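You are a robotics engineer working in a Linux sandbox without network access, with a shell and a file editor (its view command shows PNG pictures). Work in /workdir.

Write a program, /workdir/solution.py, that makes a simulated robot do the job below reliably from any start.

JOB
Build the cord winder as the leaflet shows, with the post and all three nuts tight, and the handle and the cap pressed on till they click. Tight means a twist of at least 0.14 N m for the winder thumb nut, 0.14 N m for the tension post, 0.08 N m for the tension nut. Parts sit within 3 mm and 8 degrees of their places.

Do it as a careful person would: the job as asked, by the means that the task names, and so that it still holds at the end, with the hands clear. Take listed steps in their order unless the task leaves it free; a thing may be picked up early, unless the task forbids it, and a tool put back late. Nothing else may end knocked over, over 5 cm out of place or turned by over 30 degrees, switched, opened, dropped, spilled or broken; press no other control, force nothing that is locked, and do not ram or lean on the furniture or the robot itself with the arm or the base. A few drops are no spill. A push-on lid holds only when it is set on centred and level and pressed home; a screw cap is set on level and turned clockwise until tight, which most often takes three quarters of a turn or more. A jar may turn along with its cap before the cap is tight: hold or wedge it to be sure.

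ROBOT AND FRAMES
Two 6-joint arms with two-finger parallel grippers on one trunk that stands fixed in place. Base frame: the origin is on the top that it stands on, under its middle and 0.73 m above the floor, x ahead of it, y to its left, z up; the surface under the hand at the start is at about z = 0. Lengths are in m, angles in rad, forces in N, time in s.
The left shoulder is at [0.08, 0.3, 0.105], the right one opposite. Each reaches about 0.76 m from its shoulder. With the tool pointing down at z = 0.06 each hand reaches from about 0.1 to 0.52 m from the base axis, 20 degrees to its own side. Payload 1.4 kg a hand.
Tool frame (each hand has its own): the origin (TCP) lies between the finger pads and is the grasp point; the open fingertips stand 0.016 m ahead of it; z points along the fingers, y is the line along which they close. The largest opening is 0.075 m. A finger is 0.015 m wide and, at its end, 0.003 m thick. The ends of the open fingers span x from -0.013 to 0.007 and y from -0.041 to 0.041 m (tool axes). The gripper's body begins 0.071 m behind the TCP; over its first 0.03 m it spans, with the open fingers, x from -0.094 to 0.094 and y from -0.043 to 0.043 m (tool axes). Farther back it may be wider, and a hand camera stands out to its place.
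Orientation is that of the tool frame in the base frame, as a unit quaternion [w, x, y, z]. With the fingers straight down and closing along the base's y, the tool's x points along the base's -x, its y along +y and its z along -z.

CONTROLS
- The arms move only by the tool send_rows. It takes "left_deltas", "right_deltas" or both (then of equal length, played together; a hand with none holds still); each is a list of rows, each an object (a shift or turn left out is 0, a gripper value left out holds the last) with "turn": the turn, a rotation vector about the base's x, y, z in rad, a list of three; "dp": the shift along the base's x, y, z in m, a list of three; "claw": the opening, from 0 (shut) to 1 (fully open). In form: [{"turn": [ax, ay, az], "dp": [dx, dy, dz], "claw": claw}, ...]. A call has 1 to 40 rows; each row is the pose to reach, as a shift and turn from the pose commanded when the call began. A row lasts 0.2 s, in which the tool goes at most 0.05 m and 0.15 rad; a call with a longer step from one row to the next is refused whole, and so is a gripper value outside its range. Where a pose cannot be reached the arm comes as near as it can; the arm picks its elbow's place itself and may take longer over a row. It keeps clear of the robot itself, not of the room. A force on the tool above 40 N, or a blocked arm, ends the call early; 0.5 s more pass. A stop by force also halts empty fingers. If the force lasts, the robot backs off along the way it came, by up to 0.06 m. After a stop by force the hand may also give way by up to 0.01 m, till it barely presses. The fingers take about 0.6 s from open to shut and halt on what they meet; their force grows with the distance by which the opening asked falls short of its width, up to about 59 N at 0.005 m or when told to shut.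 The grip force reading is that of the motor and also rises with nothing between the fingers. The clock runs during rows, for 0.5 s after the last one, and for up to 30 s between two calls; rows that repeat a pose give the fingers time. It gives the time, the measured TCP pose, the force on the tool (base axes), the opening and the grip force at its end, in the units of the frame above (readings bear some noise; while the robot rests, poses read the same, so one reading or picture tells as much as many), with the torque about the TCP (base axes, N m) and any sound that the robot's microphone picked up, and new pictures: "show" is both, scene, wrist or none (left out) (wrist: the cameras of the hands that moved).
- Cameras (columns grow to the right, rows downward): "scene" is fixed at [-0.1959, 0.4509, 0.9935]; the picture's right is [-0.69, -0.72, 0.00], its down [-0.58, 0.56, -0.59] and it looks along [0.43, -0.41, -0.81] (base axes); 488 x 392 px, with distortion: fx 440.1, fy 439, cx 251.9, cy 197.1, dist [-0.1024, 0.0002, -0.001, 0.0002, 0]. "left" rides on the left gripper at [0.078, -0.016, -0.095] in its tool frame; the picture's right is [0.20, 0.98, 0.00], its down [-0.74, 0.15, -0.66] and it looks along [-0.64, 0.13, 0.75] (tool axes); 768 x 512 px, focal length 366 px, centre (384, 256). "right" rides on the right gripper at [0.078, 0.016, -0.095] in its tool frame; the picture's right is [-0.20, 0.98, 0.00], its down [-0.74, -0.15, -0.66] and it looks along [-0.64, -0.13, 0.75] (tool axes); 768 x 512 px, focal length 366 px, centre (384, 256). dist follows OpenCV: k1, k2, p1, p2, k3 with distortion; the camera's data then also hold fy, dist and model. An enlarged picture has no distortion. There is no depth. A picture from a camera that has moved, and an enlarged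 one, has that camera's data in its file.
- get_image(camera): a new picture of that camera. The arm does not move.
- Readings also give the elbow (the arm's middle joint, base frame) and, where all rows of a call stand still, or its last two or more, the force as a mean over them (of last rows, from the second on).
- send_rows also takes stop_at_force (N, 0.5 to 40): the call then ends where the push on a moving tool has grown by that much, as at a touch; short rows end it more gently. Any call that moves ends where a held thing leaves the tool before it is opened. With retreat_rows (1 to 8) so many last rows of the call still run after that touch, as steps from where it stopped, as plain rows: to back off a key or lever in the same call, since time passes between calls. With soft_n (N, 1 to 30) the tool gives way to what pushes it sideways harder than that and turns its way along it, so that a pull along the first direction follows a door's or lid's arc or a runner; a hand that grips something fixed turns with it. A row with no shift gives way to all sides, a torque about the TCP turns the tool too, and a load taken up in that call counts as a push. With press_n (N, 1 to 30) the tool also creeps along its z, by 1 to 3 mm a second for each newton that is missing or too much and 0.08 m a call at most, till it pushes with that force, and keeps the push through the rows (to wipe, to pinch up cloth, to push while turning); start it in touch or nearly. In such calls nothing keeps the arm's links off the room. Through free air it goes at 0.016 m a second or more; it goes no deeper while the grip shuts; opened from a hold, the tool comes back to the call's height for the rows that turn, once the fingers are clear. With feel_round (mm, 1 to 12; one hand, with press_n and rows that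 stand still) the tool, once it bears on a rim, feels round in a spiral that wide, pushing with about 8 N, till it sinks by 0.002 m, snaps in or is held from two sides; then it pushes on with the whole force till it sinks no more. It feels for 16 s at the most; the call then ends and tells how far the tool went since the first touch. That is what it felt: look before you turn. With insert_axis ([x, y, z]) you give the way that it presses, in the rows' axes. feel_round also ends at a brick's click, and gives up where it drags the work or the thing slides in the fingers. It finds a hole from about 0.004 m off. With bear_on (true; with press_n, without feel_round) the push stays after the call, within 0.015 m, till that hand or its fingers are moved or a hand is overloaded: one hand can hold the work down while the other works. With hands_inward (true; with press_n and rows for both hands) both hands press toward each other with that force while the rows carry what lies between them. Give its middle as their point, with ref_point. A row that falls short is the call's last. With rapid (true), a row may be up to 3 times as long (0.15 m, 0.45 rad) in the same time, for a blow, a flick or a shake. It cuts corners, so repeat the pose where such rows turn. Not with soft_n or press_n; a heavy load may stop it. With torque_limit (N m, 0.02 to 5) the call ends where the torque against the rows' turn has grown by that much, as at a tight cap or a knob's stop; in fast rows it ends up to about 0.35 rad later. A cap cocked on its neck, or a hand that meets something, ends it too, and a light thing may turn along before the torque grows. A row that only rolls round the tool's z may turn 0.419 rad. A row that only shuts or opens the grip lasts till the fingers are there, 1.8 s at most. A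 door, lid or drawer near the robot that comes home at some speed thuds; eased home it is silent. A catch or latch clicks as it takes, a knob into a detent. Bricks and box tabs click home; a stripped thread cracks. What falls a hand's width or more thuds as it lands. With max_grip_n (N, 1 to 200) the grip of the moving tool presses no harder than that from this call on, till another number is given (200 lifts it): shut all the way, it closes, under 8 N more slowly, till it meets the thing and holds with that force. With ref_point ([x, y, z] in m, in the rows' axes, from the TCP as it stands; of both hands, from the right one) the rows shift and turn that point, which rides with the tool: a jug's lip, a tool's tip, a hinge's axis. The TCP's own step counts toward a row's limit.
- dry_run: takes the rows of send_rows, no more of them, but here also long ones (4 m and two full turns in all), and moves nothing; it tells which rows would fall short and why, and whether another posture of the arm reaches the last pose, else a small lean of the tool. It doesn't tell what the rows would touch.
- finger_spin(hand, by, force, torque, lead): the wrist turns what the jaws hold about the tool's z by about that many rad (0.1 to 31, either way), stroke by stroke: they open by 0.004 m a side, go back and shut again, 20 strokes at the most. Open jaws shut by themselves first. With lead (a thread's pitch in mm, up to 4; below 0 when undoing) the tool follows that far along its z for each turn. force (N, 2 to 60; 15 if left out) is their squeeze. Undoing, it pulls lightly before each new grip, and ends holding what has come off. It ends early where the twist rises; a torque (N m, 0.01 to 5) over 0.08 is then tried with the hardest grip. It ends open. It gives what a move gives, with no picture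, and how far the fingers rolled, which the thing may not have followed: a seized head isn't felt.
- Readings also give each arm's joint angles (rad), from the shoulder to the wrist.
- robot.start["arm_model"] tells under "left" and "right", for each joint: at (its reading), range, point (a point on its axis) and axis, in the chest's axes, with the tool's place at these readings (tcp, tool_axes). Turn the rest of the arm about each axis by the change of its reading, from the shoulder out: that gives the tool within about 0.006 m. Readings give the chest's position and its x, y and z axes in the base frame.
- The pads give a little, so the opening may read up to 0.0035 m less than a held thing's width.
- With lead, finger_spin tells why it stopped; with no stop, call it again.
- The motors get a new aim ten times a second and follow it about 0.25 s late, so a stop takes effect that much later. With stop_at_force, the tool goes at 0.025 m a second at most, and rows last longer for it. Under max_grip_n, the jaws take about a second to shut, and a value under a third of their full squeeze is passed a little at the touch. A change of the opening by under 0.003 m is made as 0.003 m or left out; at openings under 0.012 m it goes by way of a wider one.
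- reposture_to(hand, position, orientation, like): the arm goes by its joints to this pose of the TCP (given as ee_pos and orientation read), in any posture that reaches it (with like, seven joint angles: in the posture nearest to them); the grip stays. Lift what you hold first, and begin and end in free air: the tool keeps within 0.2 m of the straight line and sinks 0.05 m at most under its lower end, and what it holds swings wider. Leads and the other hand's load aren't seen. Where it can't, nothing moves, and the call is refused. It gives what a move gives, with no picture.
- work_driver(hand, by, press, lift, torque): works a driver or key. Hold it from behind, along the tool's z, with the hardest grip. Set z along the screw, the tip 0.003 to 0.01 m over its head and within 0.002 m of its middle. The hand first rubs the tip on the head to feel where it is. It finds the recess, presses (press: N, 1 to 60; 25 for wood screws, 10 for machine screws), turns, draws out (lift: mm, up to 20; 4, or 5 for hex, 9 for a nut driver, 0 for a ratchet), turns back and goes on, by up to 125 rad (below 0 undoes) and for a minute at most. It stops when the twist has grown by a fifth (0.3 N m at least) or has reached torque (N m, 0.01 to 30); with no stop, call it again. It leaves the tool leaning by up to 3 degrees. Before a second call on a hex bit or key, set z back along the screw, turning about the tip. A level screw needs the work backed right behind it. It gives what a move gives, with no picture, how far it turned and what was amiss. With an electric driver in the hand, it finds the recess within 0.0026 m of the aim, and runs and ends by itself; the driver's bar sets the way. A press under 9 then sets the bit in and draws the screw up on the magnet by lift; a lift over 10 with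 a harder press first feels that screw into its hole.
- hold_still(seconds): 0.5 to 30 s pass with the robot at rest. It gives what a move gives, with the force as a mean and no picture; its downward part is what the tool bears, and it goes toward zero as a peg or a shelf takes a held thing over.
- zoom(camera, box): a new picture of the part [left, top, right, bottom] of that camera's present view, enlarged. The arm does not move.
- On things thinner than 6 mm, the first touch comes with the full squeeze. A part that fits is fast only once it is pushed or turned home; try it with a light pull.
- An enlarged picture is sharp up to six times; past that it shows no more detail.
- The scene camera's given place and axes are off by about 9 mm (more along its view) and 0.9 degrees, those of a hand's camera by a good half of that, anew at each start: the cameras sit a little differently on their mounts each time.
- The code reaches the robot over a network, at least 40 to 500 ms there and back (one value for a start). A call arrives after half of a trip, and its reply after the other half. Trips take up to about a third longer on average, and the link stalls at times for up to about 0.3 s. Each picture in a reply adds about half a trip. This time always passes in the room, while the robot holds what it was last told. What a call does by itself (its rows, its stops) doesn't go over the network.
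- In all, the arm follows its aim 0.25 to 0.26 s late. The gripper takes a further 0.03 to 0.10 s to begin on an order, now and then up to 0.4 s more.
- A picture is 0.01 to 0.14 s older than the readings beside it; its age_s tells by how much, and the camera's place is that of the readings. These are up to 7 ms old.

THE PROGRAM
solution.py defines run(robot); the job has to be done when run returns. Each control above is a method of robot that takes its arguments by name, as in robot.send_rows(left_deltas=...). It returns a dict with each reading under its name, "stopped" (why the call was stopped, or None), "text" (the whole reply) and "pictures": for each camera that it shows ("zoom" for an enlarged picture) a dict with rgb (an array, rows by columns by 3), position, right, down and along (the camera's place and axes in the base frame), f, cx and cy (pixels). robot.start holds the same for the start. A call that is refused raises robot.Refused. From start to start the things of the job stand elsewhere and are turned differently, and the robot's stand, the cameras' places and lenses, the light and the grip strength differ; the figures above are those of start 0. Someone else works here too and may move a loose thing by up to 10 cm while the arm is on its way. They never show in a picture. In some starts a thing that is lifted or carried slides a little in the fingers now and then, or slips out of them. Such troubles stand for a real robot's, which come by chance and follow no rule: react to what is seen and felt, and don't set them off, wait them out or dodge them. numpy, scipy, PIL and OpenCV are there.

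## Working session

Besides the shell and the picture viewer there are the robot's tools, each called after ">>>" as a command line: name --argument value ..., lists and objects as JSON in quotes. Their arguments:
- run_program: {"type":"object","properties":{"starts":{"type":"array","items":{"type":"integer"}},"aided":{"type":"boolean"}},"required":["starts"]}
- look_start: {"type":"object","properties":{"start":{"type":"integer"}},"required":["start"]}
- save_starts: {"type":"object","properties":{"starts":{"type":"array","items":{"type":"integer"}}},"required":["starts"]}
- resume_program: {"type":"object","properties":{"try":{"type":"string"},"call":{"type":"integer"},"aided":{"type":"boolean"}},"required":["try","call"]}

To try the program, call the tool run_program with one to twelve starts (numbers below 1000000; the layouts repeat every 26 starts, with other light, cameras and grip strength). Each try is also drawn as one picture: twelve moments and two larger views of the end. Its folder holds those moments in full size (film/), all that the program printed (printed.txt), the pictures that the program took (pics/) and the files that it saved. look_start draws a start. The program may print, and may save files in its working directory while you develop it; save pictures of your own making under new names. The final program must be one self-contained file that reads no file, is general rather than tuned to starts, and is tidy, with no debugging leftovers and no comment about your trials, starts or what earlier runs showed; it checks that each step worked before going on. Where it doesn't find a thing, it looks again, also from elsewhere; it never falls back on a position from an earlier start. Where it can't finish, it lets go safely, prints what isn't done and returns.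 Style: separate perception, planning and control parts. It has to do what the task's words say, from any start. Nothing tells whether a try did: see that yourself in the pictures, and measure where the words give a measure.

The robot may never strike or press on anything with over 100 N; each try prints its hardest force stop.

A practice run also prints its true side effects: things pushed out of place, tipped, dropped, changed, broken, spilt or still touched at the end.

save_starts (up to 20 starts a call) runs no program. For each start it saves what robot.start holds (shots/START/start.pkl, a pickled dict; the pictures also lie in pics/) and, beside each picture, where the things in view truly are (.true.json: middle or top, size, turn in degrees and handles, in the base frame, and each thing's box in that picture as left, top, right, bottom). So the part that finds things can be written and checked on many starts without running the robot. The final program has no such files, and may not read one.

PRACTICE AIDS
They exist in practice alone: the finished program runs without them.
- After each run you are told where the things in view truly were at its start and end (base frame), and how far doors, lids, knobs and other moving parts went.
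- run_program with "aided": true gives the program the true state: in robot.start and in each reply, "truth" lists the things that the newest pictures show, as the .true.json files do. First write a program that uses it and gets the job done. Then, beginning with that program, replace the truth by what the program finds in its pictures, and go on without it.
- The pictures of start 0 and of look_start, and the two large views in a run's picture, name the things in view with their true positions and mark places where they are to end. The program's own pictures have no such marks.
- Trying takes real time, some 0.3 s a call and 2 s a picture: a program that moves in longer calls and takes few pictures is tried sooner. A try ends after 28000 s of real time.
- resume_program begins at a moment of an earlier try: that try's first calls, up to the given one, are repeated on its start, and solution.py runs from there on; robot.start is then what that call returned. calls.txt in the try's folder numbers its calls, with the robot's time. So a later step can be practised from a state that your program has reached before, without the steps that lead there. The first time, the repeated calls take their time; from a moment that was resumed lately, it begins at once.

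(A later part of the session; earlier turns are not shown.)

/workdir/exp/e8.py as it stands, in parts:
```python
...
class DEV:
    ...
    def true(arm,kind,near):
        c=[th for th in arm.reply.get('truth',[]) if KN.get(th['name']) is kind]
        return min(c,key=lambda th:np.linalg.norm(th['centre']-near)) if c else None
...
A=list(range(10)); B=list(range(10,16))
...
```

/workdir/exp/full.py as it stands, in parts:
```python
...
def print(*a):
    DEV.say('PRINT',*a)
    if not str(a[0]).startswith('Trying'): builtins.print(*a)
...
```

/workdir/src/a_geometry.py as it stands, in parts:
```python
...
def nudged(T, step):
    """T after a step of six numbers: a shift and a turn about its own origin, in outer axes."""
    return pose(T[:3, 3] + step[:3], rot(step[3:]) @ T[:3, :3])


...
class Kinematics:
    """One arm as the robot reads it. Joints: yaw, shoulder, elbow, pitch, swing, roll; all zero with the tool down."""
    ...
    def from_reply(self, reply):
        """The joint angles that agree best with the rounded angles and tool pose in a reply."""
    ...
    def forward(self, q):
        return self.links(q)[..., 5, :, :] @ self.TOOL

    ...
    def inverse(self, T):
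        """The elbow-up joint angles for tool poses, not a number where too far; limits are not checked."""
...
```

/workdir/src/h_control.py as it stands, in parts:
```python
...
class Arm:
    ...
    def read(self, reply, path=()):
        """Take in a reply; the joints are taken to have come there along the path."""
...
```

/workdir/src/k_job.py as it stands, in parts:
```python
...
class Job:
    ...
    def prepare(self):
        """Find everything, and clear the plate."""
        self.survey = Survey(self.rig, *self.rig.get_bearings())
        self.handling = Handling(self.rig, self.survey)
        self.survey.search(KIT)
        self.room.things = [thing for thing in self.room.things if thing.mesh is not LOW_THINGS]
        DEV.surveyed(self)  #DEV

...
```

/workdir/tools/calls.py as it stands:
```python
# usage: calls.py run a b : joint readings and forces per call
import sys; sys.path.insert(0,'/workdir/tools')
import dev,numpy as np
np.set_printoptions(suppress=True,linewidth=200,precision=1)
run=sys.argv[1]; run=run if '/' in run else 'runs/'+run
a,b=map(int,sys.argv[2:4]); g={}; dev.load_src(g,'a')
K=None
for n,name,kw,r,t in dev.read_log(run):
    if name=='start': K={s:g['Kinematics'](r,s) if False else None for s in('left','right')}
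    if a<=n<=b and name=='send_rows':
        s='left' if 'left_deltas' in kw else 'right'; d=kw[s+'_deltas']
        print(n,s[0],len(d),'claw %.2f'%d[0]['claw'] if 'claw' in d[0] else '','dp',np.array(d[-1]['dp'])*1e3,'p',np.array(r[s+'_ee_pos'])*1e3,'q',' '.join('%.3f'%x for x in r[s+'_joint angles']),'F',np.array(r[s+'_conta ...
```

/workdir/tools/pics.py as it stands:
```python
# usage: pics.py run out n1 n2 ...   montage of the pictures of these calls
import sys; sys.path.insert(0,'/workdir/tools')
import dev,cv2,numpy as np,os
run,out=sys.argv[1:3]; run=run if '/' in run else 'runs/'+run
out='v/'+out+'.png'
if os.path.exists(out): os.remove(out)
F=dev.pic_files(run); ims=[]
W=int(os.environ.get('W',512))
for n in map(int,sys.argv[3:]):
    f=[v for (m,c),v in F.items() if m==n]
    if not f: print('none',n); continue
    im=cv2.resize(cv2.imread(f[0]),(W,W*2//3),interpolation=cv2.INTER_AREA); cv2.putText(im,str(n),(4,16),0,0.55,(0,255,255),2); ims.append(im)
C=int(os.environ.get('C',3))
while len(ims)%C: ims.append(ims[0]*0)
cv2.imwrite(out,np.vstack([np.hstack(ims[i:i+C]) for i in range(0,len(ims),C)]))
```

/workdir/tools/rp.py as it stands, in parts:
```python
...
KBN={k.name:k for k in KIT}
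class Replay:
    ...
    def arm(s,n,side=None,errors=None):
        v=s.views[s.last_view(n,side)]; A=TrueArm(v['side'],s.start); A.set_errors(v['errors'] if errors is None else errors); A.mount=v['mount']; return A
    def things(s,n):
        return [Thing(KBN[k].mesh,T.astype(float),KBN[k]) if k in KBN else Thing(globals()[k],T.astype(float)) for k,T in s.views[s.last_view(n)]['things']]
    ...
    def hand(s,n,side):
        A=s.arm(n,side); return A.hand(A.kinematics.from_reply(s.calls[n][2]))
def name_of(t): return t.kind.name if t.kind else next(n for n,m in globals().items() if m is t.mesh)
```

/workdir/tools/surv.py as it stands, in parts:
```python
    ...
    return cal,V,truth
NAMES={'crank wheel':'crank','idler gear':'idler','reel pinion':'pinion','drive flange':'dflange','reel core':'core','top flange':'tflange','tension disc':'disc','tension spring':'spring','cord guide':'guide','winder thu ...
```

```bash
cd /workdir; cat > tools/screw.py <<'E'
import sys,re
for run in sys.argv[1:]:
    out=''
    for l in open('/workdir/runs/%s/log.txt'%run):
        w=l.split()
        if len(w)<2: continue
        if w[1]=='STEP': name=' '.join(w[2:-4])[-10:]
        elif w[1]=='arc': out+='\n%s %s %s %s: '%(run[-7:],w[0],name,re.sub(r'\.\d*','',' '.join(w[2:])))
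        elif w[1]=='stroke' and out and 'tw' in w: out+='%d '%round(float(w[3])*100)
        elif w[1]=='stroke' and 'stopped' in w: out+='STOP '
        elif w[1]=='twist': out+='t%d '%round(float(w[2])*100)
        if 'crack' in l: out+='CRACK '
    print(re.sub(r'(t-?\d ){7,}','T0 ',out).strip())
E
python3 tools/screw.py 014_start{0,1,2,7,8,9}; grep "stroke\|twist" runs/014_start1/log.txt | awk '$1>1040' | cut -c1-130
```

```text
_start0 394 rank wheel [ -2 234]: 3 4 0 7 5 1 4 4 4 7 9 t40 -27 4 
_start0 765 n the reel [ 2 243]: 7 5 9 5 5 4 1 25 t27 t27 t24 t36 t64 -9 6 
_start0 906 nsion post [-0 77]: 4 5 8 2 3 4 2 4 1 1 7 2 6 3 1 0 7 11 12 t18 t23 t26 t31 t16 t24 t34 t44
_start1 307 rank wheel [ -5 232 ]: 8 2 8 3 -2 -1 5 4 15 t48 -13 2 
_start1 554 n the reel [ -5 232 ]: 2 6 7 6 5 6 6 9 19 t23 t27 t53 -16 1 
_start1 734 nsion post [ -0 126]: 6 6 1 3 4 2 8 12 T0 8 7 13 t22 t23 t20 t31 t27 t21 t33 t34 t38 -7 9 
_start1 1066 ension nut [ -0 234]: 5 8 4 7 3 5 5 2 6 15 t21 t27
_start2 483 rank wheel [ -0 163]: 1 4 4 3 -2 3 5 3 9 2 3 6 11 11 13 t27 t33 t59 -12 7 
_start2 770 n the reel [ -5 232 ]: 2 7 1 10 4 3 7 7 STOP t23 t29 t19 t32 t56 -7 5 
_start2 915 nsion post [ -0 123]: 0 5 3 7 2 7 5 2 2 2 18 t22 t19 t17 t28 t28 t33 t31 t31 t17 t17 t31 t36 t31 t23 t15 t18 t33 t37
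_start7 356 rank wheel [ -2 232 ]: 2 3 4 4 6 6 7 6 11 9 STOP t43 -14 5 
_start7 687 n the reel [ -0 237]: 5 2 -2 7 8 7 3 8 STOP t28 t29 t36 t65 -8 4 
_start7 814 nsion post [ 2 126]: 5 5 3 2 4 6 5 2 8 4 13 t20 t14 t18 t29 t27 t34 t41 -9 2 
_start7 1210 ension nut [ -5 232 ]: 2 5 4 2 4 8 3 2 11 t16 t21 t38
_start8 575 rank wheel [-226 11]: 0 2 3 3 5 3 6 3 12 t17 t23 t23 t30 t28 t58 STOP 7 
_start8 1031 n the reel [ -0 237]: 0 5 9 6 7 4 4 6 22 t42 -13 8 
_start8 1196 nsion post [ 2 146]: 7 8 6 5 5 7 0 6 13 t17 t26 t24 t25 t23 t33 t46
_start9 350 rank wheel [ -5 232 ]: 3 1 4 4 3 1 3 2 STOP t30 t23 t39 -12 6 
_start9 720 n the reel [ -0 240]: 9 8 6 18 t5 t2 t5 t9 t10 t12 t8 t6 15 t1 t10 t4 t2 t3 t3 t6 t4 12 T0 t11 7 5 STOP t21 t41 -16 4 
_start9 895 nsion post [-0 80]: 5 2 4 4 3 5 2 4 1 8 6 5 3 2 2 0 9 8 9 17 t23 t27 t27 t29 t33 t39
1061   stroke tw -0.07 lag -0.7 dz -3.2 gap 19.5 [2.3 2.  1.3] true z 79 (est 75.7) tilt 0 yaw -13 
1063   stroke tw 0.09 lag 0.1 dz -3.7 gap 19.5 [2.5 0.8 2.7] true z 79 (est 75.2) tilt 0 yaw 114 
1071   stroke tw 0.05 lag 0.5 dz -3.2 gap 19.5 [0.2 0.5 0.2] true z 78 (est 72.5) tilt 0 yaw -118 
1078   stroke tw 0.08 lag 0.3 dz -3.4 gap 19.2 [ 0.  -0.8  1.9] true z 77 (est 72.3) tilt 0 yaw 11 
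1085   stroke tw 0.04 lag 0.5 dz -2.5 gap 18.9 [1.  0.7 1.8] true z 77 (est 73.2) tilt 0 yaw 135 
1092   stroke tw 0.07 lag 0.3 dz -2.3 gap 19.2 [ 1.7 -0.2  1.2] true z 76 (est 73.4) tilt 0 yaw -101 
1099   stroke tw 0.03 lag 0.4 dz -2.7 gap 19.2 [0.1 0.5 1.8] true z 75 (est 73.0) tilt 0 yaw 26 
1106   stroke tw 0.05 lag 0.5 dz -2.8 gap 19.2 [ 0.8 -1.2  0.9] true z 75 (est 72.9) tilt 0 yaw 155 
1113   stroke tw 0.05 lag 0.3 dz -2.4 gap 19.2 [1.7 0.6 1.6] true z 74 (est 73.3) tilt 0 yaw -79 
1120   stroke tw 0.02 lag 0.3 dz -3.2 gap 18.9 [1.6 1.3 0.7] true z 74 (est 72.5) tilt 0 yaw 45 
1127   stroke tw 0.06 lag 0.8 dz -3.7 gap 19.5 [2.3 1.5 1.6] true z 73 (est 72.0) tilt 0 yaw -1 
1134   stroke tw 0.15 lag 0.7 dz -3.3 gap 19.2 [1.1 0.6 2. ] true z 73 (est 72.4) tilt 0 yaw -14 
1139    twist 0.21 at 96.0 lag 1.2 [3.7 1.6 1.8] true z 73 (est 75.6) tilt 0 yaw -16 
1140    twist 0.27 at 92.0 lag 2.1 [4.  0.8 1.9] true z 73 (est 75.5) tilt 0 yaw -16 
```

```bash
cd /workdir; F='riddle\| search \|stroke\|twist \|board sup\|colour\|reject'; grep -v "$F" runs/014_start9/log.txt | sed -n '/STEP tension spring/,/1114/p' | cut -c1-170; grep "spring" runs/014_start9/log.txt | grep found | cut -c1-140; echo; grep "spring" runs/014_start2/log.txt | grep -v "$F" | awk '$1<1000' | cut -c1-170; echo;  grep -v "$F" runs/014_start0/log.txt | awk '$1>1030 && $1<1112 || $1>1490' | grep -v gone | cut -c1-150 | uniq -f1 | head -30; grep disc runs/014_start0/log.txt | grep -v "riddle\|search" | awk '$1<1030' | cut -c1-130 | head -20
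```

```text
1064 STEP tension spring t 1900 cpu 138
1067  inspect tension spring right [ 181.6 -151.6    6.6] 1/z-0/0.49/1.00 91/z-1/0.29/-0.16 90/z-0/0.30/-0.17 lead 0.22
1067  plan 2.8 ('right', 8) 
1070   refit sup 0.54 [ 0.21  0.16 -0.35] doubt 1.2 err 7.7
1073   touch below 4.0 3.5 [-2.6 -1.2  9.1]
1075   closed gap 8.8 of 9.2 [0.86 0.19 0.84] [-0.7 -0.8 -0.5]
1079   load sup 0.49 [-4.7 -1.3  7.   0.8  6.8  2.8]
1079   hover lean 15 gap 8.8 [ 0.57 -0.06 -0.57 -0.01 -0.02  0.01] true z 93 (est 86.9) tilt 1 yaw -90
1084   gate 23.6 try 0 droop 0.0 [-0.4  0.5 28.3] [-0.4 -0.4 18.6] [0.6 0.3 3.5] true z 83 (est 77.2) tilt 6 yaw -87
1086   load sup 0.42 [-0.2 -0.2  0.2  0.4 -0.   1.3]
1092  check sup 0.10 vis 0.86 [ 0.47 -0.41  0.24 -0.41 -0.03 -0.18]
1095  check sup 0.15 vis 0.84 [ 1.4  0.8  3.1  0.1 -0.1  2.4]
1099  check sup 0.16 vis 0.84 [ 1.   0.1  3.2 -0.1  0.7 -1.2]
1105   found tension spring [ 229.5 -179.2    4. ] tilt 93 sup 0.59 vis 1.00 [0.62 0.62 0.04] rest
1108  inspect tension spring right [ 229.5 -179.2    4. ] 90/z-0/0.46/1.00 lead 0.19
1108  plan inf None 
1108  shove tension spring right [ -0. -85.   0.] 14.0
1111   refit sup 0.44 [ 0.62  0.09 -0.21] doubt 1.3 err 7.2
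1114   touch below 1.5 0.78 [-2.4 -0.2 10.4]
  64   found tension spring [ 181.6 -151.6    6.6] tilt 0 sup 0.56 vis 1.00 [1. 1. 0.] rest
1105   found tension spring [ 229.5 -179.2    4. ] tilt 93 sup 0.59 vis 1.00 [0.62 0.62 0.04] rest

  60   found tension spring [ 418.8 -154.    20.5] tilt 1 sup 0.72 vis 1.00 [0.86 0.9  0.02] rest
 100  inspect tension spring right [ 418.8 -154.    20.5] 4/z13/0.66/1.00 90/z14/0.33/-0.01 lead 0.39
 100  aside tension spring right 8
 103 PRINT Trying again, as the tension spring is not where it was
 109  inspect tension spring right [ 417.9 -153.    19.7] 21/z14/0.15/1.00 21/z14/0.14/1.02 90/z14/0.13/1.03 23/z14/0.13/1.07 33/z13/0.15/1.15 none
 112  inspect tension spring right [ 417.9 -153.    19.7] 90/z14/0.16/1.00 86/z14/0.15/1.08 39/z12/0.15/1.09 72/z14/0.12/1.25 40/z10/0.11/1.27 none
 115  inspect tension spring right [ 417.9 -153.    19.7] 24/z8/0.21/1.00 21/z8/0.18/1.19 24/z9/0.14/1.57 81/z14/0.15/1.94 81/z14/0.13/2.13 none
 119  inspect tension spring right [ 417.9 -153.    19.7] 90/z14/0.13/1.00 19/z14/0.14/1.02 20/z12/0.14/1.08 53/z14/0.17/1.10 21/z13/0.13/1.17 none
 363   found tension spring [60.5 62.1  9.2] tilt 81 sup 0.39 vis 1.00 [0.53 0.87 0.22] lean

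1108 PRINT Trying again, as the tension disc cannot be found
1521   found thumb nut [319.8 -55.2  25.6] tilt 105 sup 0.43 vis 1.00 [0.6  0.68 0.05] rest
1549   found tension disc [ 341.5 -244.     2.4] tilt 0 sup 0.77 vis 0.98 [0.51 0.79 0.  ] rest
1563  inspect tension disc right [ 341.5 -244.     2.4] 0/z0/0.79/1.00 180/z-0/0.39/0.17 lead 0.50
1563  plan 2.6 ('right', 0) 
1566   refit sup 0.86 [-0.31 -0.2  -0.02] doubt 1.3 err 2.5
1568 PRINT Trying again, as the fingers met something over the tension disc
1643   found cord guide [379.  -82.7  31. ] tilt 32 sup 0.66 vis 1.00 [0.71 1.   0.  ] lean
1664  inspect tension disc right [ 341.8 -243.7    2.6] 1/z0/0.87/1.00 179/z-0/0.54/0.52 lead 0.46
1664  plan 2.7 ('right', 8) 
1667   refit sup 0.89 [-0.21 -0.67  0.39] doubt 1.3 err 2.5
1670   touch below 1.5 1.2 [-1.  -0.4  5.4]
1672   closed gap 0.5 of 28.0 [1.5 0.3 1. ] [-0.3 -0.1 -0.1]
1672 PRINT Trying again, as the fingers did not close on the tension disc
1720   found cord guide [ 375.6 -106.2   40.1] tilt 32 sup 0.50 vis 1.00 [0.7 1.  0. ] lean
1777  inspect tension disc right [ 341.2 -243.8    3. ] 1/z0/0.87/1.00 179/z-0/0.54/0.53 lead 0.46
1777  plan 5.0 ('right', 8) 
1780   refit sup 0.89 [-1.4 -0.4  0.4] doubt 1.3 err 2.5
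1782 PRINT Trying again, as the fingers met something over the tension disc
1836   found cord guide [372.5 -54.4  28.4] tilt 33 sup 0.43 vis 1.00 [0.5 1.  0.1] lean
1868 PRINT Trying again, as there is no free way for the right arm
1885 PRINT Not done: lower tension disc, upper tension disc, tension spring, cord guide, tension nut
  59   found tension disc [ 253.  -343.7   24.9] tilt 0 sup 0.51 vis 1.00 [0.6 1.  0. ] rest
  66   found tension disc [ 252.9 -412.1   23.9] tilt 179 sup 0.79 vis 1.00 [0.8 1.  0. ] rest
 733   gone tension disc [ 253.  -343.7   24.9]
 733   gone tension disc [ 252.9 -412.1   23.9]
 739   reject tension disc [ 567.6 -458.6    8.4] tilt 139 sup 0.36 vis 0.72 [0.92 0.25 0.48] lean
1016 STEP lower tension disc t 2138 cpu 192
```

```bash
cd /workdir; W=400 python3 tools/pics.py 014_start9 p1 1070 1078 1079 1086 1108 1121; W=400 python3 tools/pics.py 014_start2 p2 100 102 107; W=400 python3 tools/pics.py 014_start0 p3 733 1549 1667; python3 -c "
import cv2,numpy as np
cv2.imwrite('v/p4.png',np.vstack([cv2.imread('v/p%d.png'%i) for i in (1,2,3)]))"
cat > tools/track.py <<'E'
# usage: track.py run name : when a thing's true place changed
exec(open('/workdir/tools/rp.py').read())
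R=Replay(sys.argv[1]); seen=[]; tol=float(sys.argv[3]) if len(sys.argv)>3 else 3
for n in sorted(R.calls):
    for t in R.calls[n][2].get('truth',[]):
        c=np.array(t['centre'])*1e3
        if sys.argv[2] in t['name'] and all(np.linalg.norm(c-s)>tol for s in seen): seen.append(c); print('%d:%s/%d'%(n,c.round().astype(int).tolist(),t.get('tilt',0)),end=' ')
print()
E
python3 tools/track.py 014_start0 disc; python3 tools/track.py 014_start0 board;  python3 tools/track.py 014_start2 spring; python3 tools/track.py 014_start8 disc 6
```

```text
none 107
0:[254, -345, 20]/180 0:[254, -410, 23]/0 706:[341, -221, 12]/128 706:[454, -111, 105]/29 1547:[341, -241, 2]/180 1547:[480, -146, 102]/32 
0:[295, -398, 13]/0 706:[424, -122, 74]/29 1547:[453, -161, 71]/32 
0:[410, -155, 21]/0 101:[367, -116, 21]/0 249:[366, -123, 21]/0 
4:[321, -116, 20]/180 4:[310, -180, 23]/0 1272:[317, -117, 58]/180 1273:[333, 65, 83]/177 1276:[331, 66, 76]/178 1296:[332, 62, 89]/179 1317:[332, 60, 76]/180 1332:[328, 62, 81]/179 1491:[334, 68, 108]/179 1495:[319, -114, 30]/180 1517:[326, -97, 50]/142 1558:[329, 62, 68]/178 1561:[330, 62, 50]/178 1581:[308, -180, 61]/1 1691:[337, 70, 62]/53 1693:[348, 76, 16]/0 
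```

View /workdir/v/p4.png

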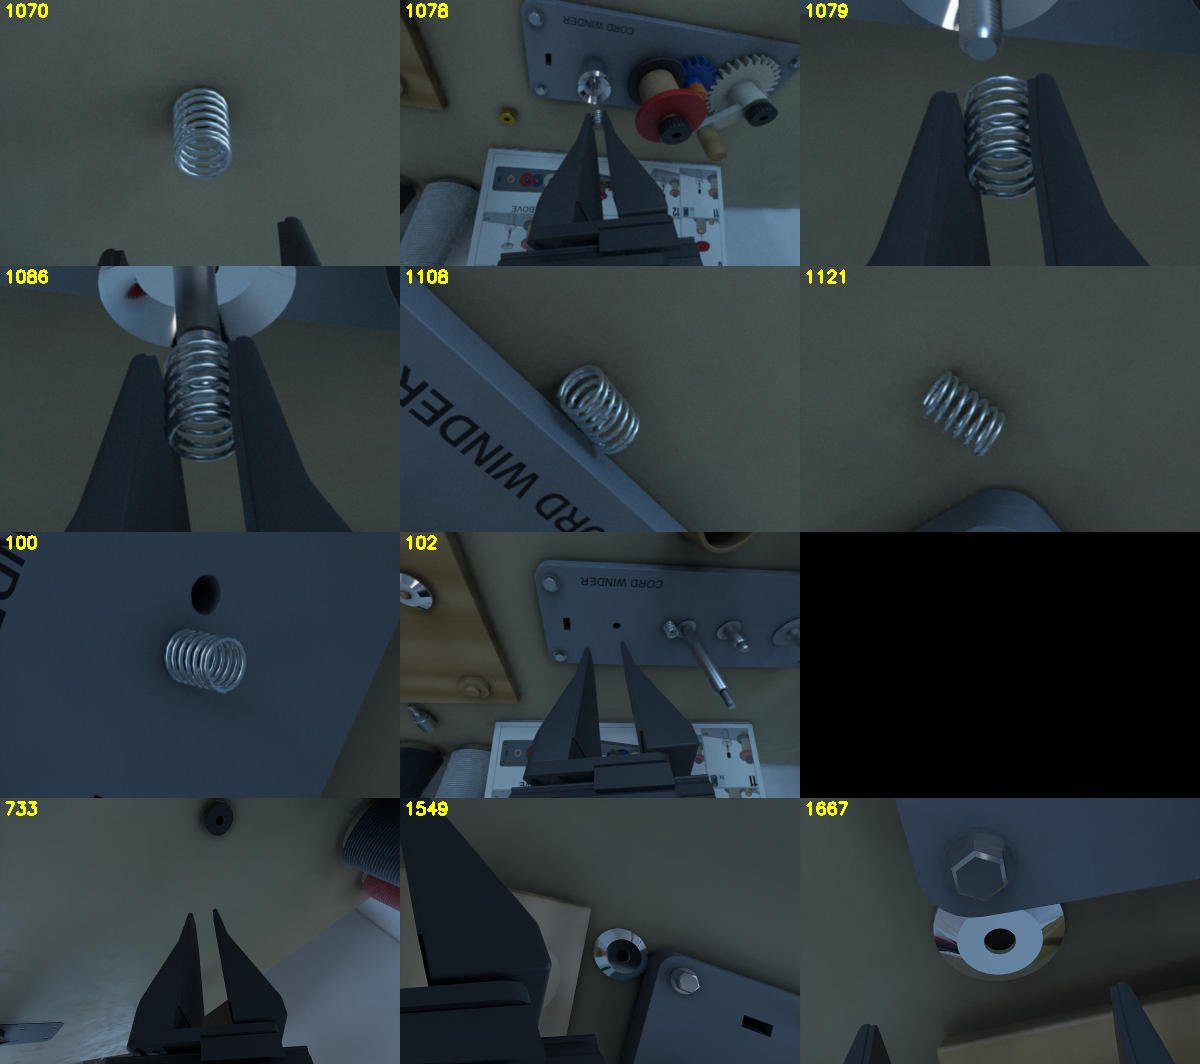

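```bash
cd /workdir; F='riddle\| search \|stroke\|twist \|colour\|reject'; grep -v "$F" runs/014_start0/log.txt | awk '$1>=660 && $1<=735' | cut -c1-170; python3 tools/calls.py 014_start0 661 690 | cut -c1-150 | awk 'NR%2==0'; python3 - <<'E'
exec(open('/workdir/tools/rp.py').read())
R=Replay('014_start0')
print([n for n in sorted(R.calls) if 640<n<710 and any('board' in t['name'] for t in R.calls[n][2].get('truth',[]))])
E
```

```text
 660   found reel core [ 152.3 -374.7   21.7] tilt 0 sup 0.86 vis 1.00 [0.54 0.99 0.  ] rest
 663  inspect reel core right [ 152.3 -374.7   21.7] 0/z-0/0.83/1.00 90/z-0/0.44/0.18 lead 0.53
 663  plan 2.8 ('right', 8) 
 665   board sup 0.61 vis 0.36 [ 0.1  -0.05 -0.61  0.12 -0.03  0.3 ]
 666   refit sup 0.73 [ 0.32 -0.55 -0.51] doubt 1.2 err 2.3
 668   touch below 26.0 None [ 0.9 -0.1  1.6]
 669   closed gap 33.4 of 34.0 [ 1.7 -0.4  0.5] [-0.7 -0.6  2.8]
 673   load sup 0.64 [-0.57  0.06 -0.32 -0.29 -0.44  0.02]
 673   hover lean 7 gap 33.4 [ 0.22  0.34 -0.39  0.01  0.03 -0.04] true z 128 (est 128.1) tilt 1 yaw -145
 680   gate 61.1 try 0 droop -0.2 [-0.1 -0.3 62.5] [-0.6 -0.7 54.1] [1.6 0.4 0.6] true z 111 (est 110.7) tilt 1 yaw -145
 687   gate 5.6 try 0 droop -1.0 [-1.8 -0.3  7.5] [-1.3 -0.5  0.7] [0.  0.4 1. ] true z 59 (est 57.3) tilt 4 yaw -145
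 693  check sup 0.79 vis 0.93 [-0.2  0.2  1.4  0.1 -0.5 -0. ]
 693 STEP top flange t 1470 cpu 167
 696  inspect top flange right [ 292.4 -604.7    6. ] 0/z-0/0.92/1.00 175/z4/0.38/0.10 lead 0.64
 696  plan 2.6 ('right', 8) 
 698   board sup 0.92 vis 0.08 [-0.6 -0.2 -2.4  0.9  0.2  0.1]
 699   refit sup 0.92 [-0.01  0.46 -0.01] doubt 1.8 err 1.2
 702   touch below 3.0 1.5 [ 2.3 -0.4  6.4]
 704   closed gap 55.0 of 56.0 [-1.3  0.2  2.3] [ 0.2 -2.7  0.5]
 708   load sup 0.77 [-1.1 -0.1  0.8  0.1  0.1  0.7]
 708   hover lean 8 gap 55.0 [ 0.35  0.13 -0.2   0.03 -0.06 -0.06] true z 111 (est 110.4) tilt 1 yaw -154
 715   gate 23.4 try 0 droop 1.0 [-0.4 -0.4 26.8] [-0.5 -0.4 17.1] [1.6 1.1 0.5] true z 96 (est 95.8) tilt 0 yaw -153
 717   gate 13.0 try 0 droop 0.0 [-0.4 -0.3 17. ] [-0.6 -0.6  5.5] [ 0.1 -0.3  0.3] true z 85 (est 84.1) tilt 0 yaw -153
 721   gate 5.7 try 0 droop 0.2 [-0.2 -0.1  7.3] [-0.61 -0.12  0.39] [ 0.8 -0.3  4.4] true z 80 (est 79.0) tilt 0 yaw -153
 727  check sup 0.88 vis 0.93 [-0.03 -0.14  0.35  0.05 -0.32 -0.54]
 727 STEP thumb nut on the reel t 1523 cpu 171
 730  inspect thumb nut right [ 431.1 -396.2    9.1] 43/z12/0.27/1.00 41/z12/0.24/1.44 90/z0/0.19/1.66 10/z10/0.21/1.95 43/z12/0.17/2.70 none
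 733   gone tension disc [ 253.  -343.7   24.9]
 733   gone tension disc [ 252.9 -412.1   23.9]
 733   gone thumb nut [ 431.1 -396.2    9.1]
 734   found thumb nut [ 464.3 -381.5    7.3] tilt 0 sup 0.63 vis 0.72 [0.8 1.  0. ] rest
664 r 6 claw 0.63 dp [-30.3  17.  -23.8] p [ 152.1 -367.7   79.8] q -0.763 -0.593 0.000 2.403 1.246 1.662 0.747 F [1.5 0.3 1.1] gap 47.3  
668 r 5  dp [ -1.7  -1.2 -17.1] p [ 151.  -371.2   42.3] q -0.782 -0.565 0.000 2.541 1.080 1.662 0.712 F [ 0.9 -0.1  1.6] gap 47.3  
670 r 8  dp [ 1.8  2.5 41.6] p [ 151.9 -367.6   77.8] q -0.756 -0.588 0.000 2.409 1.239 1.665 0.733 F [-0.8 -0.3 -0.8] gap 33.4  
674 r 2  dp [-2.4 -3.6 -9.8] p [ 277.9 -126.2  142.4] q 0.658 0.080 0.000 1.660 1.279 1.557 0.037 F [ 0.4 -0.4  0.9] gap 33.4  
676 r 1  dp [-0.4  3.7  3.2] p [ 278.4 -125.8  138.1] q 0.658 0.084 0.000 1.672 1.265 1.553 0.040 F [ 0.1 -1.4 -0.1] gap 33.4  
678 r 1  dp [-0.3  0.4  0. ] p [ 278.6 -125.7  138.1] q 0.653 0.084 0.000 1.672 1.264 1.550 0.038 F [-0.5  0.7 -0.7] gap 33.4  
680 r 6  dp [-3.2 -0.  -8.6] p [ 278.4 -125.5  129.8] q 0.660 0.084 0.000 1.707 1.232 1.557 0.040 F [1.6 0.4 0.6] gap 33.4  
682 r 5  dp [ 1.7 -2.2 -3.9] p [ 277.3 -125.6   82.9] q 0.660 0.098 0.000 1.878 1.051 1.553 0.037 F [-0.8 -0.8  0.5] gap 33.4  
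684 r 1  dp [-0.5  0.6  0.3] p [ 277.3 -125.4   83.1] q 0.661 0.096 0.000 1.878 1.051 1.557 0.037 F [-0.6 -0.8  0.6] gap 33.4  
686 r 1  dp [ 0. -0. -0.] p [ 277.3 -125.4   83.1] q 0.661 0.096 0.000 1.878 1.051 1.557 0.037 F [-0.5 -1.3  0.5] gap 33.4  
688 r 2  dp [-0.7  0.9 -0.5] p [ 277.7 -126.4   75.5] q 0.658 0.096 0.000 1.908 1.016 1.555 0.038 F [0.2 0.3 3.5] gap 33.4  
690 r 1 claw 0.55 dp [ 0. -0.  0.] p [ 277.7 -126.5   75.8] q 0.658 0.096 0.000 1.908 1.016 1.555 0.038 F [-0.1  0.8  0.3] gap 41.3  
[651, 652, 653, 654, 655, 656, 657, 658, 659, 660, 661, 662, 663, 664, 665, 666, 667, 668, 669, 670, 694, 695, 696, 697, 698, 699, 700, 701, 702, 703, 704, 705, 706, 707, 708, 709]
```

```bash
cd /workdir; python3 tools/calls.py 014_start0 700 706 | cut -c1-150; W=600 C=2 python3 tools/pics.py 014_start0 p5 698 707; python3 - <<'E'
exec(open('/workdir/tools/rp.py').read())
R=Replay('014_start0')
for n in (698,702,704,705,706): print(n,[(t['name'][-6:],np.round(np.array(t['centre'])*1e3).tolist(),t.get('tilt'),t['yaw']) for t in R.calls[n][2]['truth'] if 'board' in t['name'] or 'top fl' in t['name']])
K=Kinematics('right',R.start); A=R.arm(705,'right'); T0=K.forward(K.from_reply(R.calls[705][2]))
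q=K.inverse(np.array([nudged(T0,np.r_[x['dp'],x['turn']]) for x in R.calls[706][1]['right_deltas']]))
print((A.hand(q)[::2,:3,3]*1e3).round().tolist()); print([(name_of(t),(t.middle*1e3).round().tolist()) for t in R.things(705) if t.mesh is BOARD]); print(R.calls[706][2]['text'][-400:])
E
cat runs/014_start0/printed.txt | tail
```

```text
700 r 5  dp [  1.9  -1.7 -20.8] p [ 292.4 -601.8   37.6] q -0.906 0.489 0.000 1.548 0.963 1.546 -0.164 F [ 1.2 -0.9  1.4] gap 69.1  
701 r 5  dp [  0.9   1.  -16.9] p [ 293.6 -602.4   20.7] q -0.904 0.508 0.000 1.587 0.902 1.548 -0.166 F [ 0.6 -1.3  0.5] gap 69.1  
702 r 6  dp [-1.9 -1.2 -8.1] p [ 292.6 -602.8   18.3] q -0.906 0.513 0.000 1.590 0.897 1.548 -0.168 F [ 2.3 -0.4  6.4] gap 69.1  
703 r 1  dp [ 4.1  2.  16.9] p [ 294.4 -601.6   19.2] q -0.901 0.511 0.000 1.588 0.899 1.548 -0.166 F [ 0.9 -1.2  1.4] gap 69.1  
704 r 1 claw 0.00 dp [ 0.  0. -0.] p [ 294.5 -601.6   19.1] q -0.901 0.511 0.000 1.588 0.899 1.548 -0.162 F [ 0.2 -2.7  0.5] gap 55.0  
705 r 8  dp [-2.1 -1.6 40.6] p [ 291.3 -599.3   54. ] q -0.904 0.475 0.000 1.503 1.031 1.548 -0.161 F [ 0.2  0.2 -1.8] gap 55.0  
706 r 19  dp [-13.9 476.   60.3] p [ 279.3 -125.4  122.7] q 0.653 0.082 0.000 1.735 1.199 1.557 0.072 F [1.8 0.6 1.6] gap 55.0  
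698 [('flange', [295.0, -600.0, 6.0], 0, 131.0), (' board', [295.0, -398.0, 13.0], 0, -90.0)]
702 [('flange', [295.0, -600.0, 6.0], 0, 131.0), (' board', [295.0, -398.0, 13.0], 0, -90.0)]
704 [('flange', [295.0, -600.0, 6.0], 0, 131.0), (' board', [295.0, -398.0, 13.0], 0, -90.0)]
705 [('flange', [293.0, -597.0, 41.0], 1, 131.0), (' board', [295.0, -398.0, 13.0], 0, -90.0)]
706 [('flange', [281.0, -126.0, 111.0], 1, -154.0), (' board', [424.0, -122.0, 74.0], 29, 94.0)]
[[300.0, -580.0, 50.0], [342.0, -521.0, 65.0], [371.0, -451.0, 79.0], [384.0, -379.0, 92.0], [381.0, -308.0, 105.0], [362.0, -243.0, 117.0], [330.0, -185.0, 127.0], [291.0, -140.0, 136.0], [276.0, -127.0, 139.0], [278.0, -126.0, 114.0]]
[('BOARD', [293.0, -400.0, 12.0])]
 0.028]
right_contact_force: [1.8, 0.6, 1.6]
right_moment: [-0.02, 0.06, 0.02]
right_finger_gap: 0.055
right_finger_force: 26.2
right_joint angles: [0.653, 0.082, 0.0, 1.735, 1.199, 1.557, 0.072]
right_elbow: [0.093, -0.2749, 0.3681]
right joints allow a turn about the tool's z of: [2.094, -2.269]
chest position: [0.0, 0.0002, 0.1051]
chest axes: [[1.0, 0.0, 0.0], [0.0, 1.0, 0.0], [0.0, 0.0, 1.0]]
Not done: lower tension disc, upper tension disc, tension spring, cord guide, tension nut
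cpu 906 mem 241
```

View /workdir/v/p5.png

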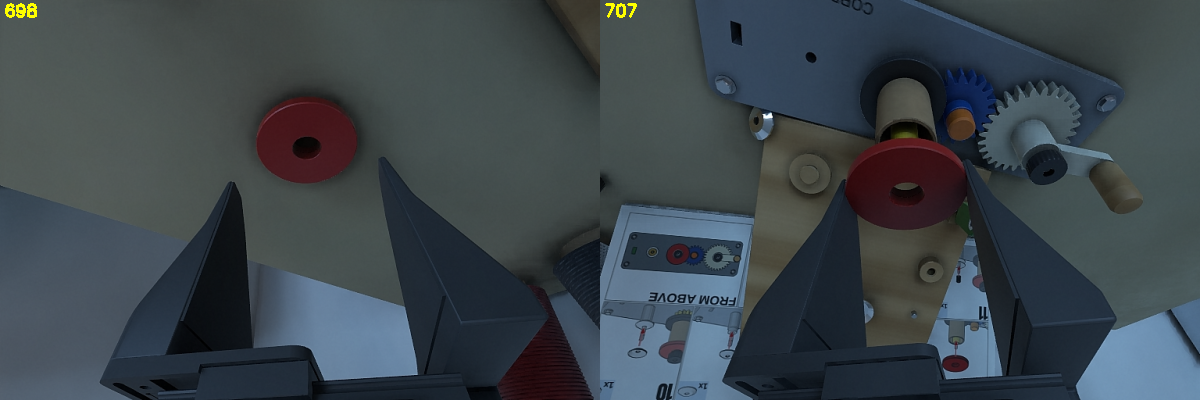

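```bash
cd /workdir; grep "guide" runs/014_start0/log.txt | grep -v search | awk '$1<730' | cut -c1-140 | head -12; grep -h surveyed runs/014_start*/log.txt; cat > tools/ghosts.py <<'E'
exec(open('/workdir/tools/rp.py').read())
for run in sys.argv[1:]:
    R=Replay(run); L=[l for l in open(R.run+'/log.txt') if 'surveyed' in l]
    if not L: continue
    n=int(L[0].split()[0]); true=[]
    for m in sorted(R.calls):
        for t in R.calls[m][2].get('truth',[]):
            k=t['name'].replace('winder thumb','thumb'); c=np.array(t['centre'])
            if k in KBN and all(a!=k or np.linalg.norm(b-c)>0.004 for a,b in true) and sum(a==k for a,b in true)<KIT.count(KBN[k]): true.append((k,c))
    th=[t for t in R.things(n+4) if t.kind]
    print(run,n,'ghosts',[(t.kind.name,(t.middle*1e3).round().tolist()) for t in th if all(a!=t.kind.name or np.linalg.norm(b-t.middle)>0.016 for a,b in true)],'lost',[(a,(b*1e3).round().tolist()) for a,b in true if all(a!=t.kind.name or np.linalg.norm(b-t.middle)>0.016 for t in th)])
E
python3 tools/ghosts.py 014_start{0..9}; sed -n '1,200p' src/d_picture.py | sed -n '/^class Fit/,$p'
```

```text
 153 surveyed; missing ['cord guide'] 15 cpu 118
 334   riddle [ 370.1 -576.4   19.3] ['guide'] 1056
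 481   riddle [ 390.8 -588.4   14.1] ['guide'] 2057
 657   riddle [ 465.4 -518.4   11.3] ['guide'] 1496
 153 surveyed; missing ['cord guide'] 15 cpu 118
  96 surveyed; missing [] 16 cpu 97
  97 surveyed; missing [] 16 cpu 56
  89 surveyed; missing [] 16 cpu 70
 114 surveyed; missing [] 16 cpu 89
  85 surveyed; missing [] 17 cpu 69
  87 surveyed; missing [] 16 cpu 59
 153 surveyed; missing ['idler cap'] 15 cpu 129
  98 surveyed; missing [] 16 cpu 72
014_start0 153 ghosts [('crank wheel', [359.0, 393.0, 31.0])] lost [('crank wheel', [360.0, 375.0, 31.0]), ('cord guide', [370.0, -472.0, 41.0])]
014_start1 96 ghosts [] lost []
014_start2 97 ghosts [] lost []
014_start3 89 ghosts [] lost []
014_start4 114 ghosts [('cord guide', [382.0, -211.0, 41.0]), ('tension spring', [434.0, -89.0, 7.0])] lost [('tension spring', [424.0, -102.0, 7.0]), ('cord guide', [370.0, -222.0, 41.0])]
014_start6 85 ghosts [('crank handle', [399.0, -38.0, 13.0])] lost []
014_start7 87 ghosts [] lost []
014_start8 153 ghosts [('crank wheel', [142.0, 197.0, 31.0])] lost [('crank wheel', [196.0, 145.0, 31.0]), ('idler cap', [152.0, 236.0, 6.0])]
014_start9 98 ghosts [] lost []
class Fit:
    """A mesh's pose in the camera's axes, with the information that the picture gave.

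    support: the share of its edges that were found; visible: the share of them that is in view.
    evidence: the length of the edges found, less that of the edges missed, by which rival fits are compared."""

    def __init__(self, T, information, support, visible, length):
        self.pose, self.information, self.support, self.visible = T, information, support, visible
        self.evidence = (support - 0.33) * length


def fit_edges(picture, mesh, T, prior, spread, others=(), reaches=(10, 6, 4, 2.5, 2), count=400):
    """Refine the pose T. The prior pose holds with the covariance spread (of a step of six numbers)."""
    firmness = np.linalg.inv(spread)
    edges = None
    for turn, reach in enumerate(reaches):
        if turn % 2 == 0:
            edges = Edges(picture, mesh, T, others, count)
        if len(edges) < 8:
            return Fit(T, np.zeros((6, 6)), 0.0, 0.0, 0.0)
        offsets, sureness, normals = edges.search(T, reach)
        J = edges.jacobian(T, normals)
        scale, away, step = max(0.3 * reach, 0.6), difference(T, prior), np.zeros(6)
        worth = min(1.0, 40 / len(edges)) / scale ** 2
        for _ in range(5):
            agreement = sureness / (1 + ((offsets - J @ step) / scale) ** 2) ** 1.5
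            information = (J.T * agreement) @ J * worth
            step = np.linalg.solve(information + firmness, J.T @ (agreement * offsets) * worth - firmness @ away)
        T = nudged(T, step)
    support = (sureness * (np.abs(offsets - J @ step) < 1.2)).mean()
    return Fit(T, information, support, len(edges) / edges.unhidden, edges.length)


def slide_search(picture, mesh, T, radius, others=(), count=160):
    """Slide the mesh's edges over the picture by up to radius pixels. Gives the best score and its pose."""
    edges = Edges(picture, mesh, T, others, count)
    if len(edges) < 12:
        return 0.0, T
    pixels, normals = edges.drawn(T)
    maps, side = picture.edge_maps(), 2 * radius + 1
    score = np.zeros((side, side), np.float32)
    for (u, v), k in zip(np.round(pixels).astype(int) - radius, direction_bins(normals)):
        patch = maps[k][max(v, 0):v + side, max(u, 0):u + side]
        score[max(-v, 0):, max(-u, 0):][:patch.shape[0], :patch.shape[1]] += patch
    _, best, _, place = cv2.minMaxLoc(score)
    middle = apply(T, mesh.centre)
    aim = picture.rays(picture.project(middle) + np.array(place) - radius)
    return best / len(edges), turned(T, swing_between(middle, aim), about=np.zeros(3))
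```

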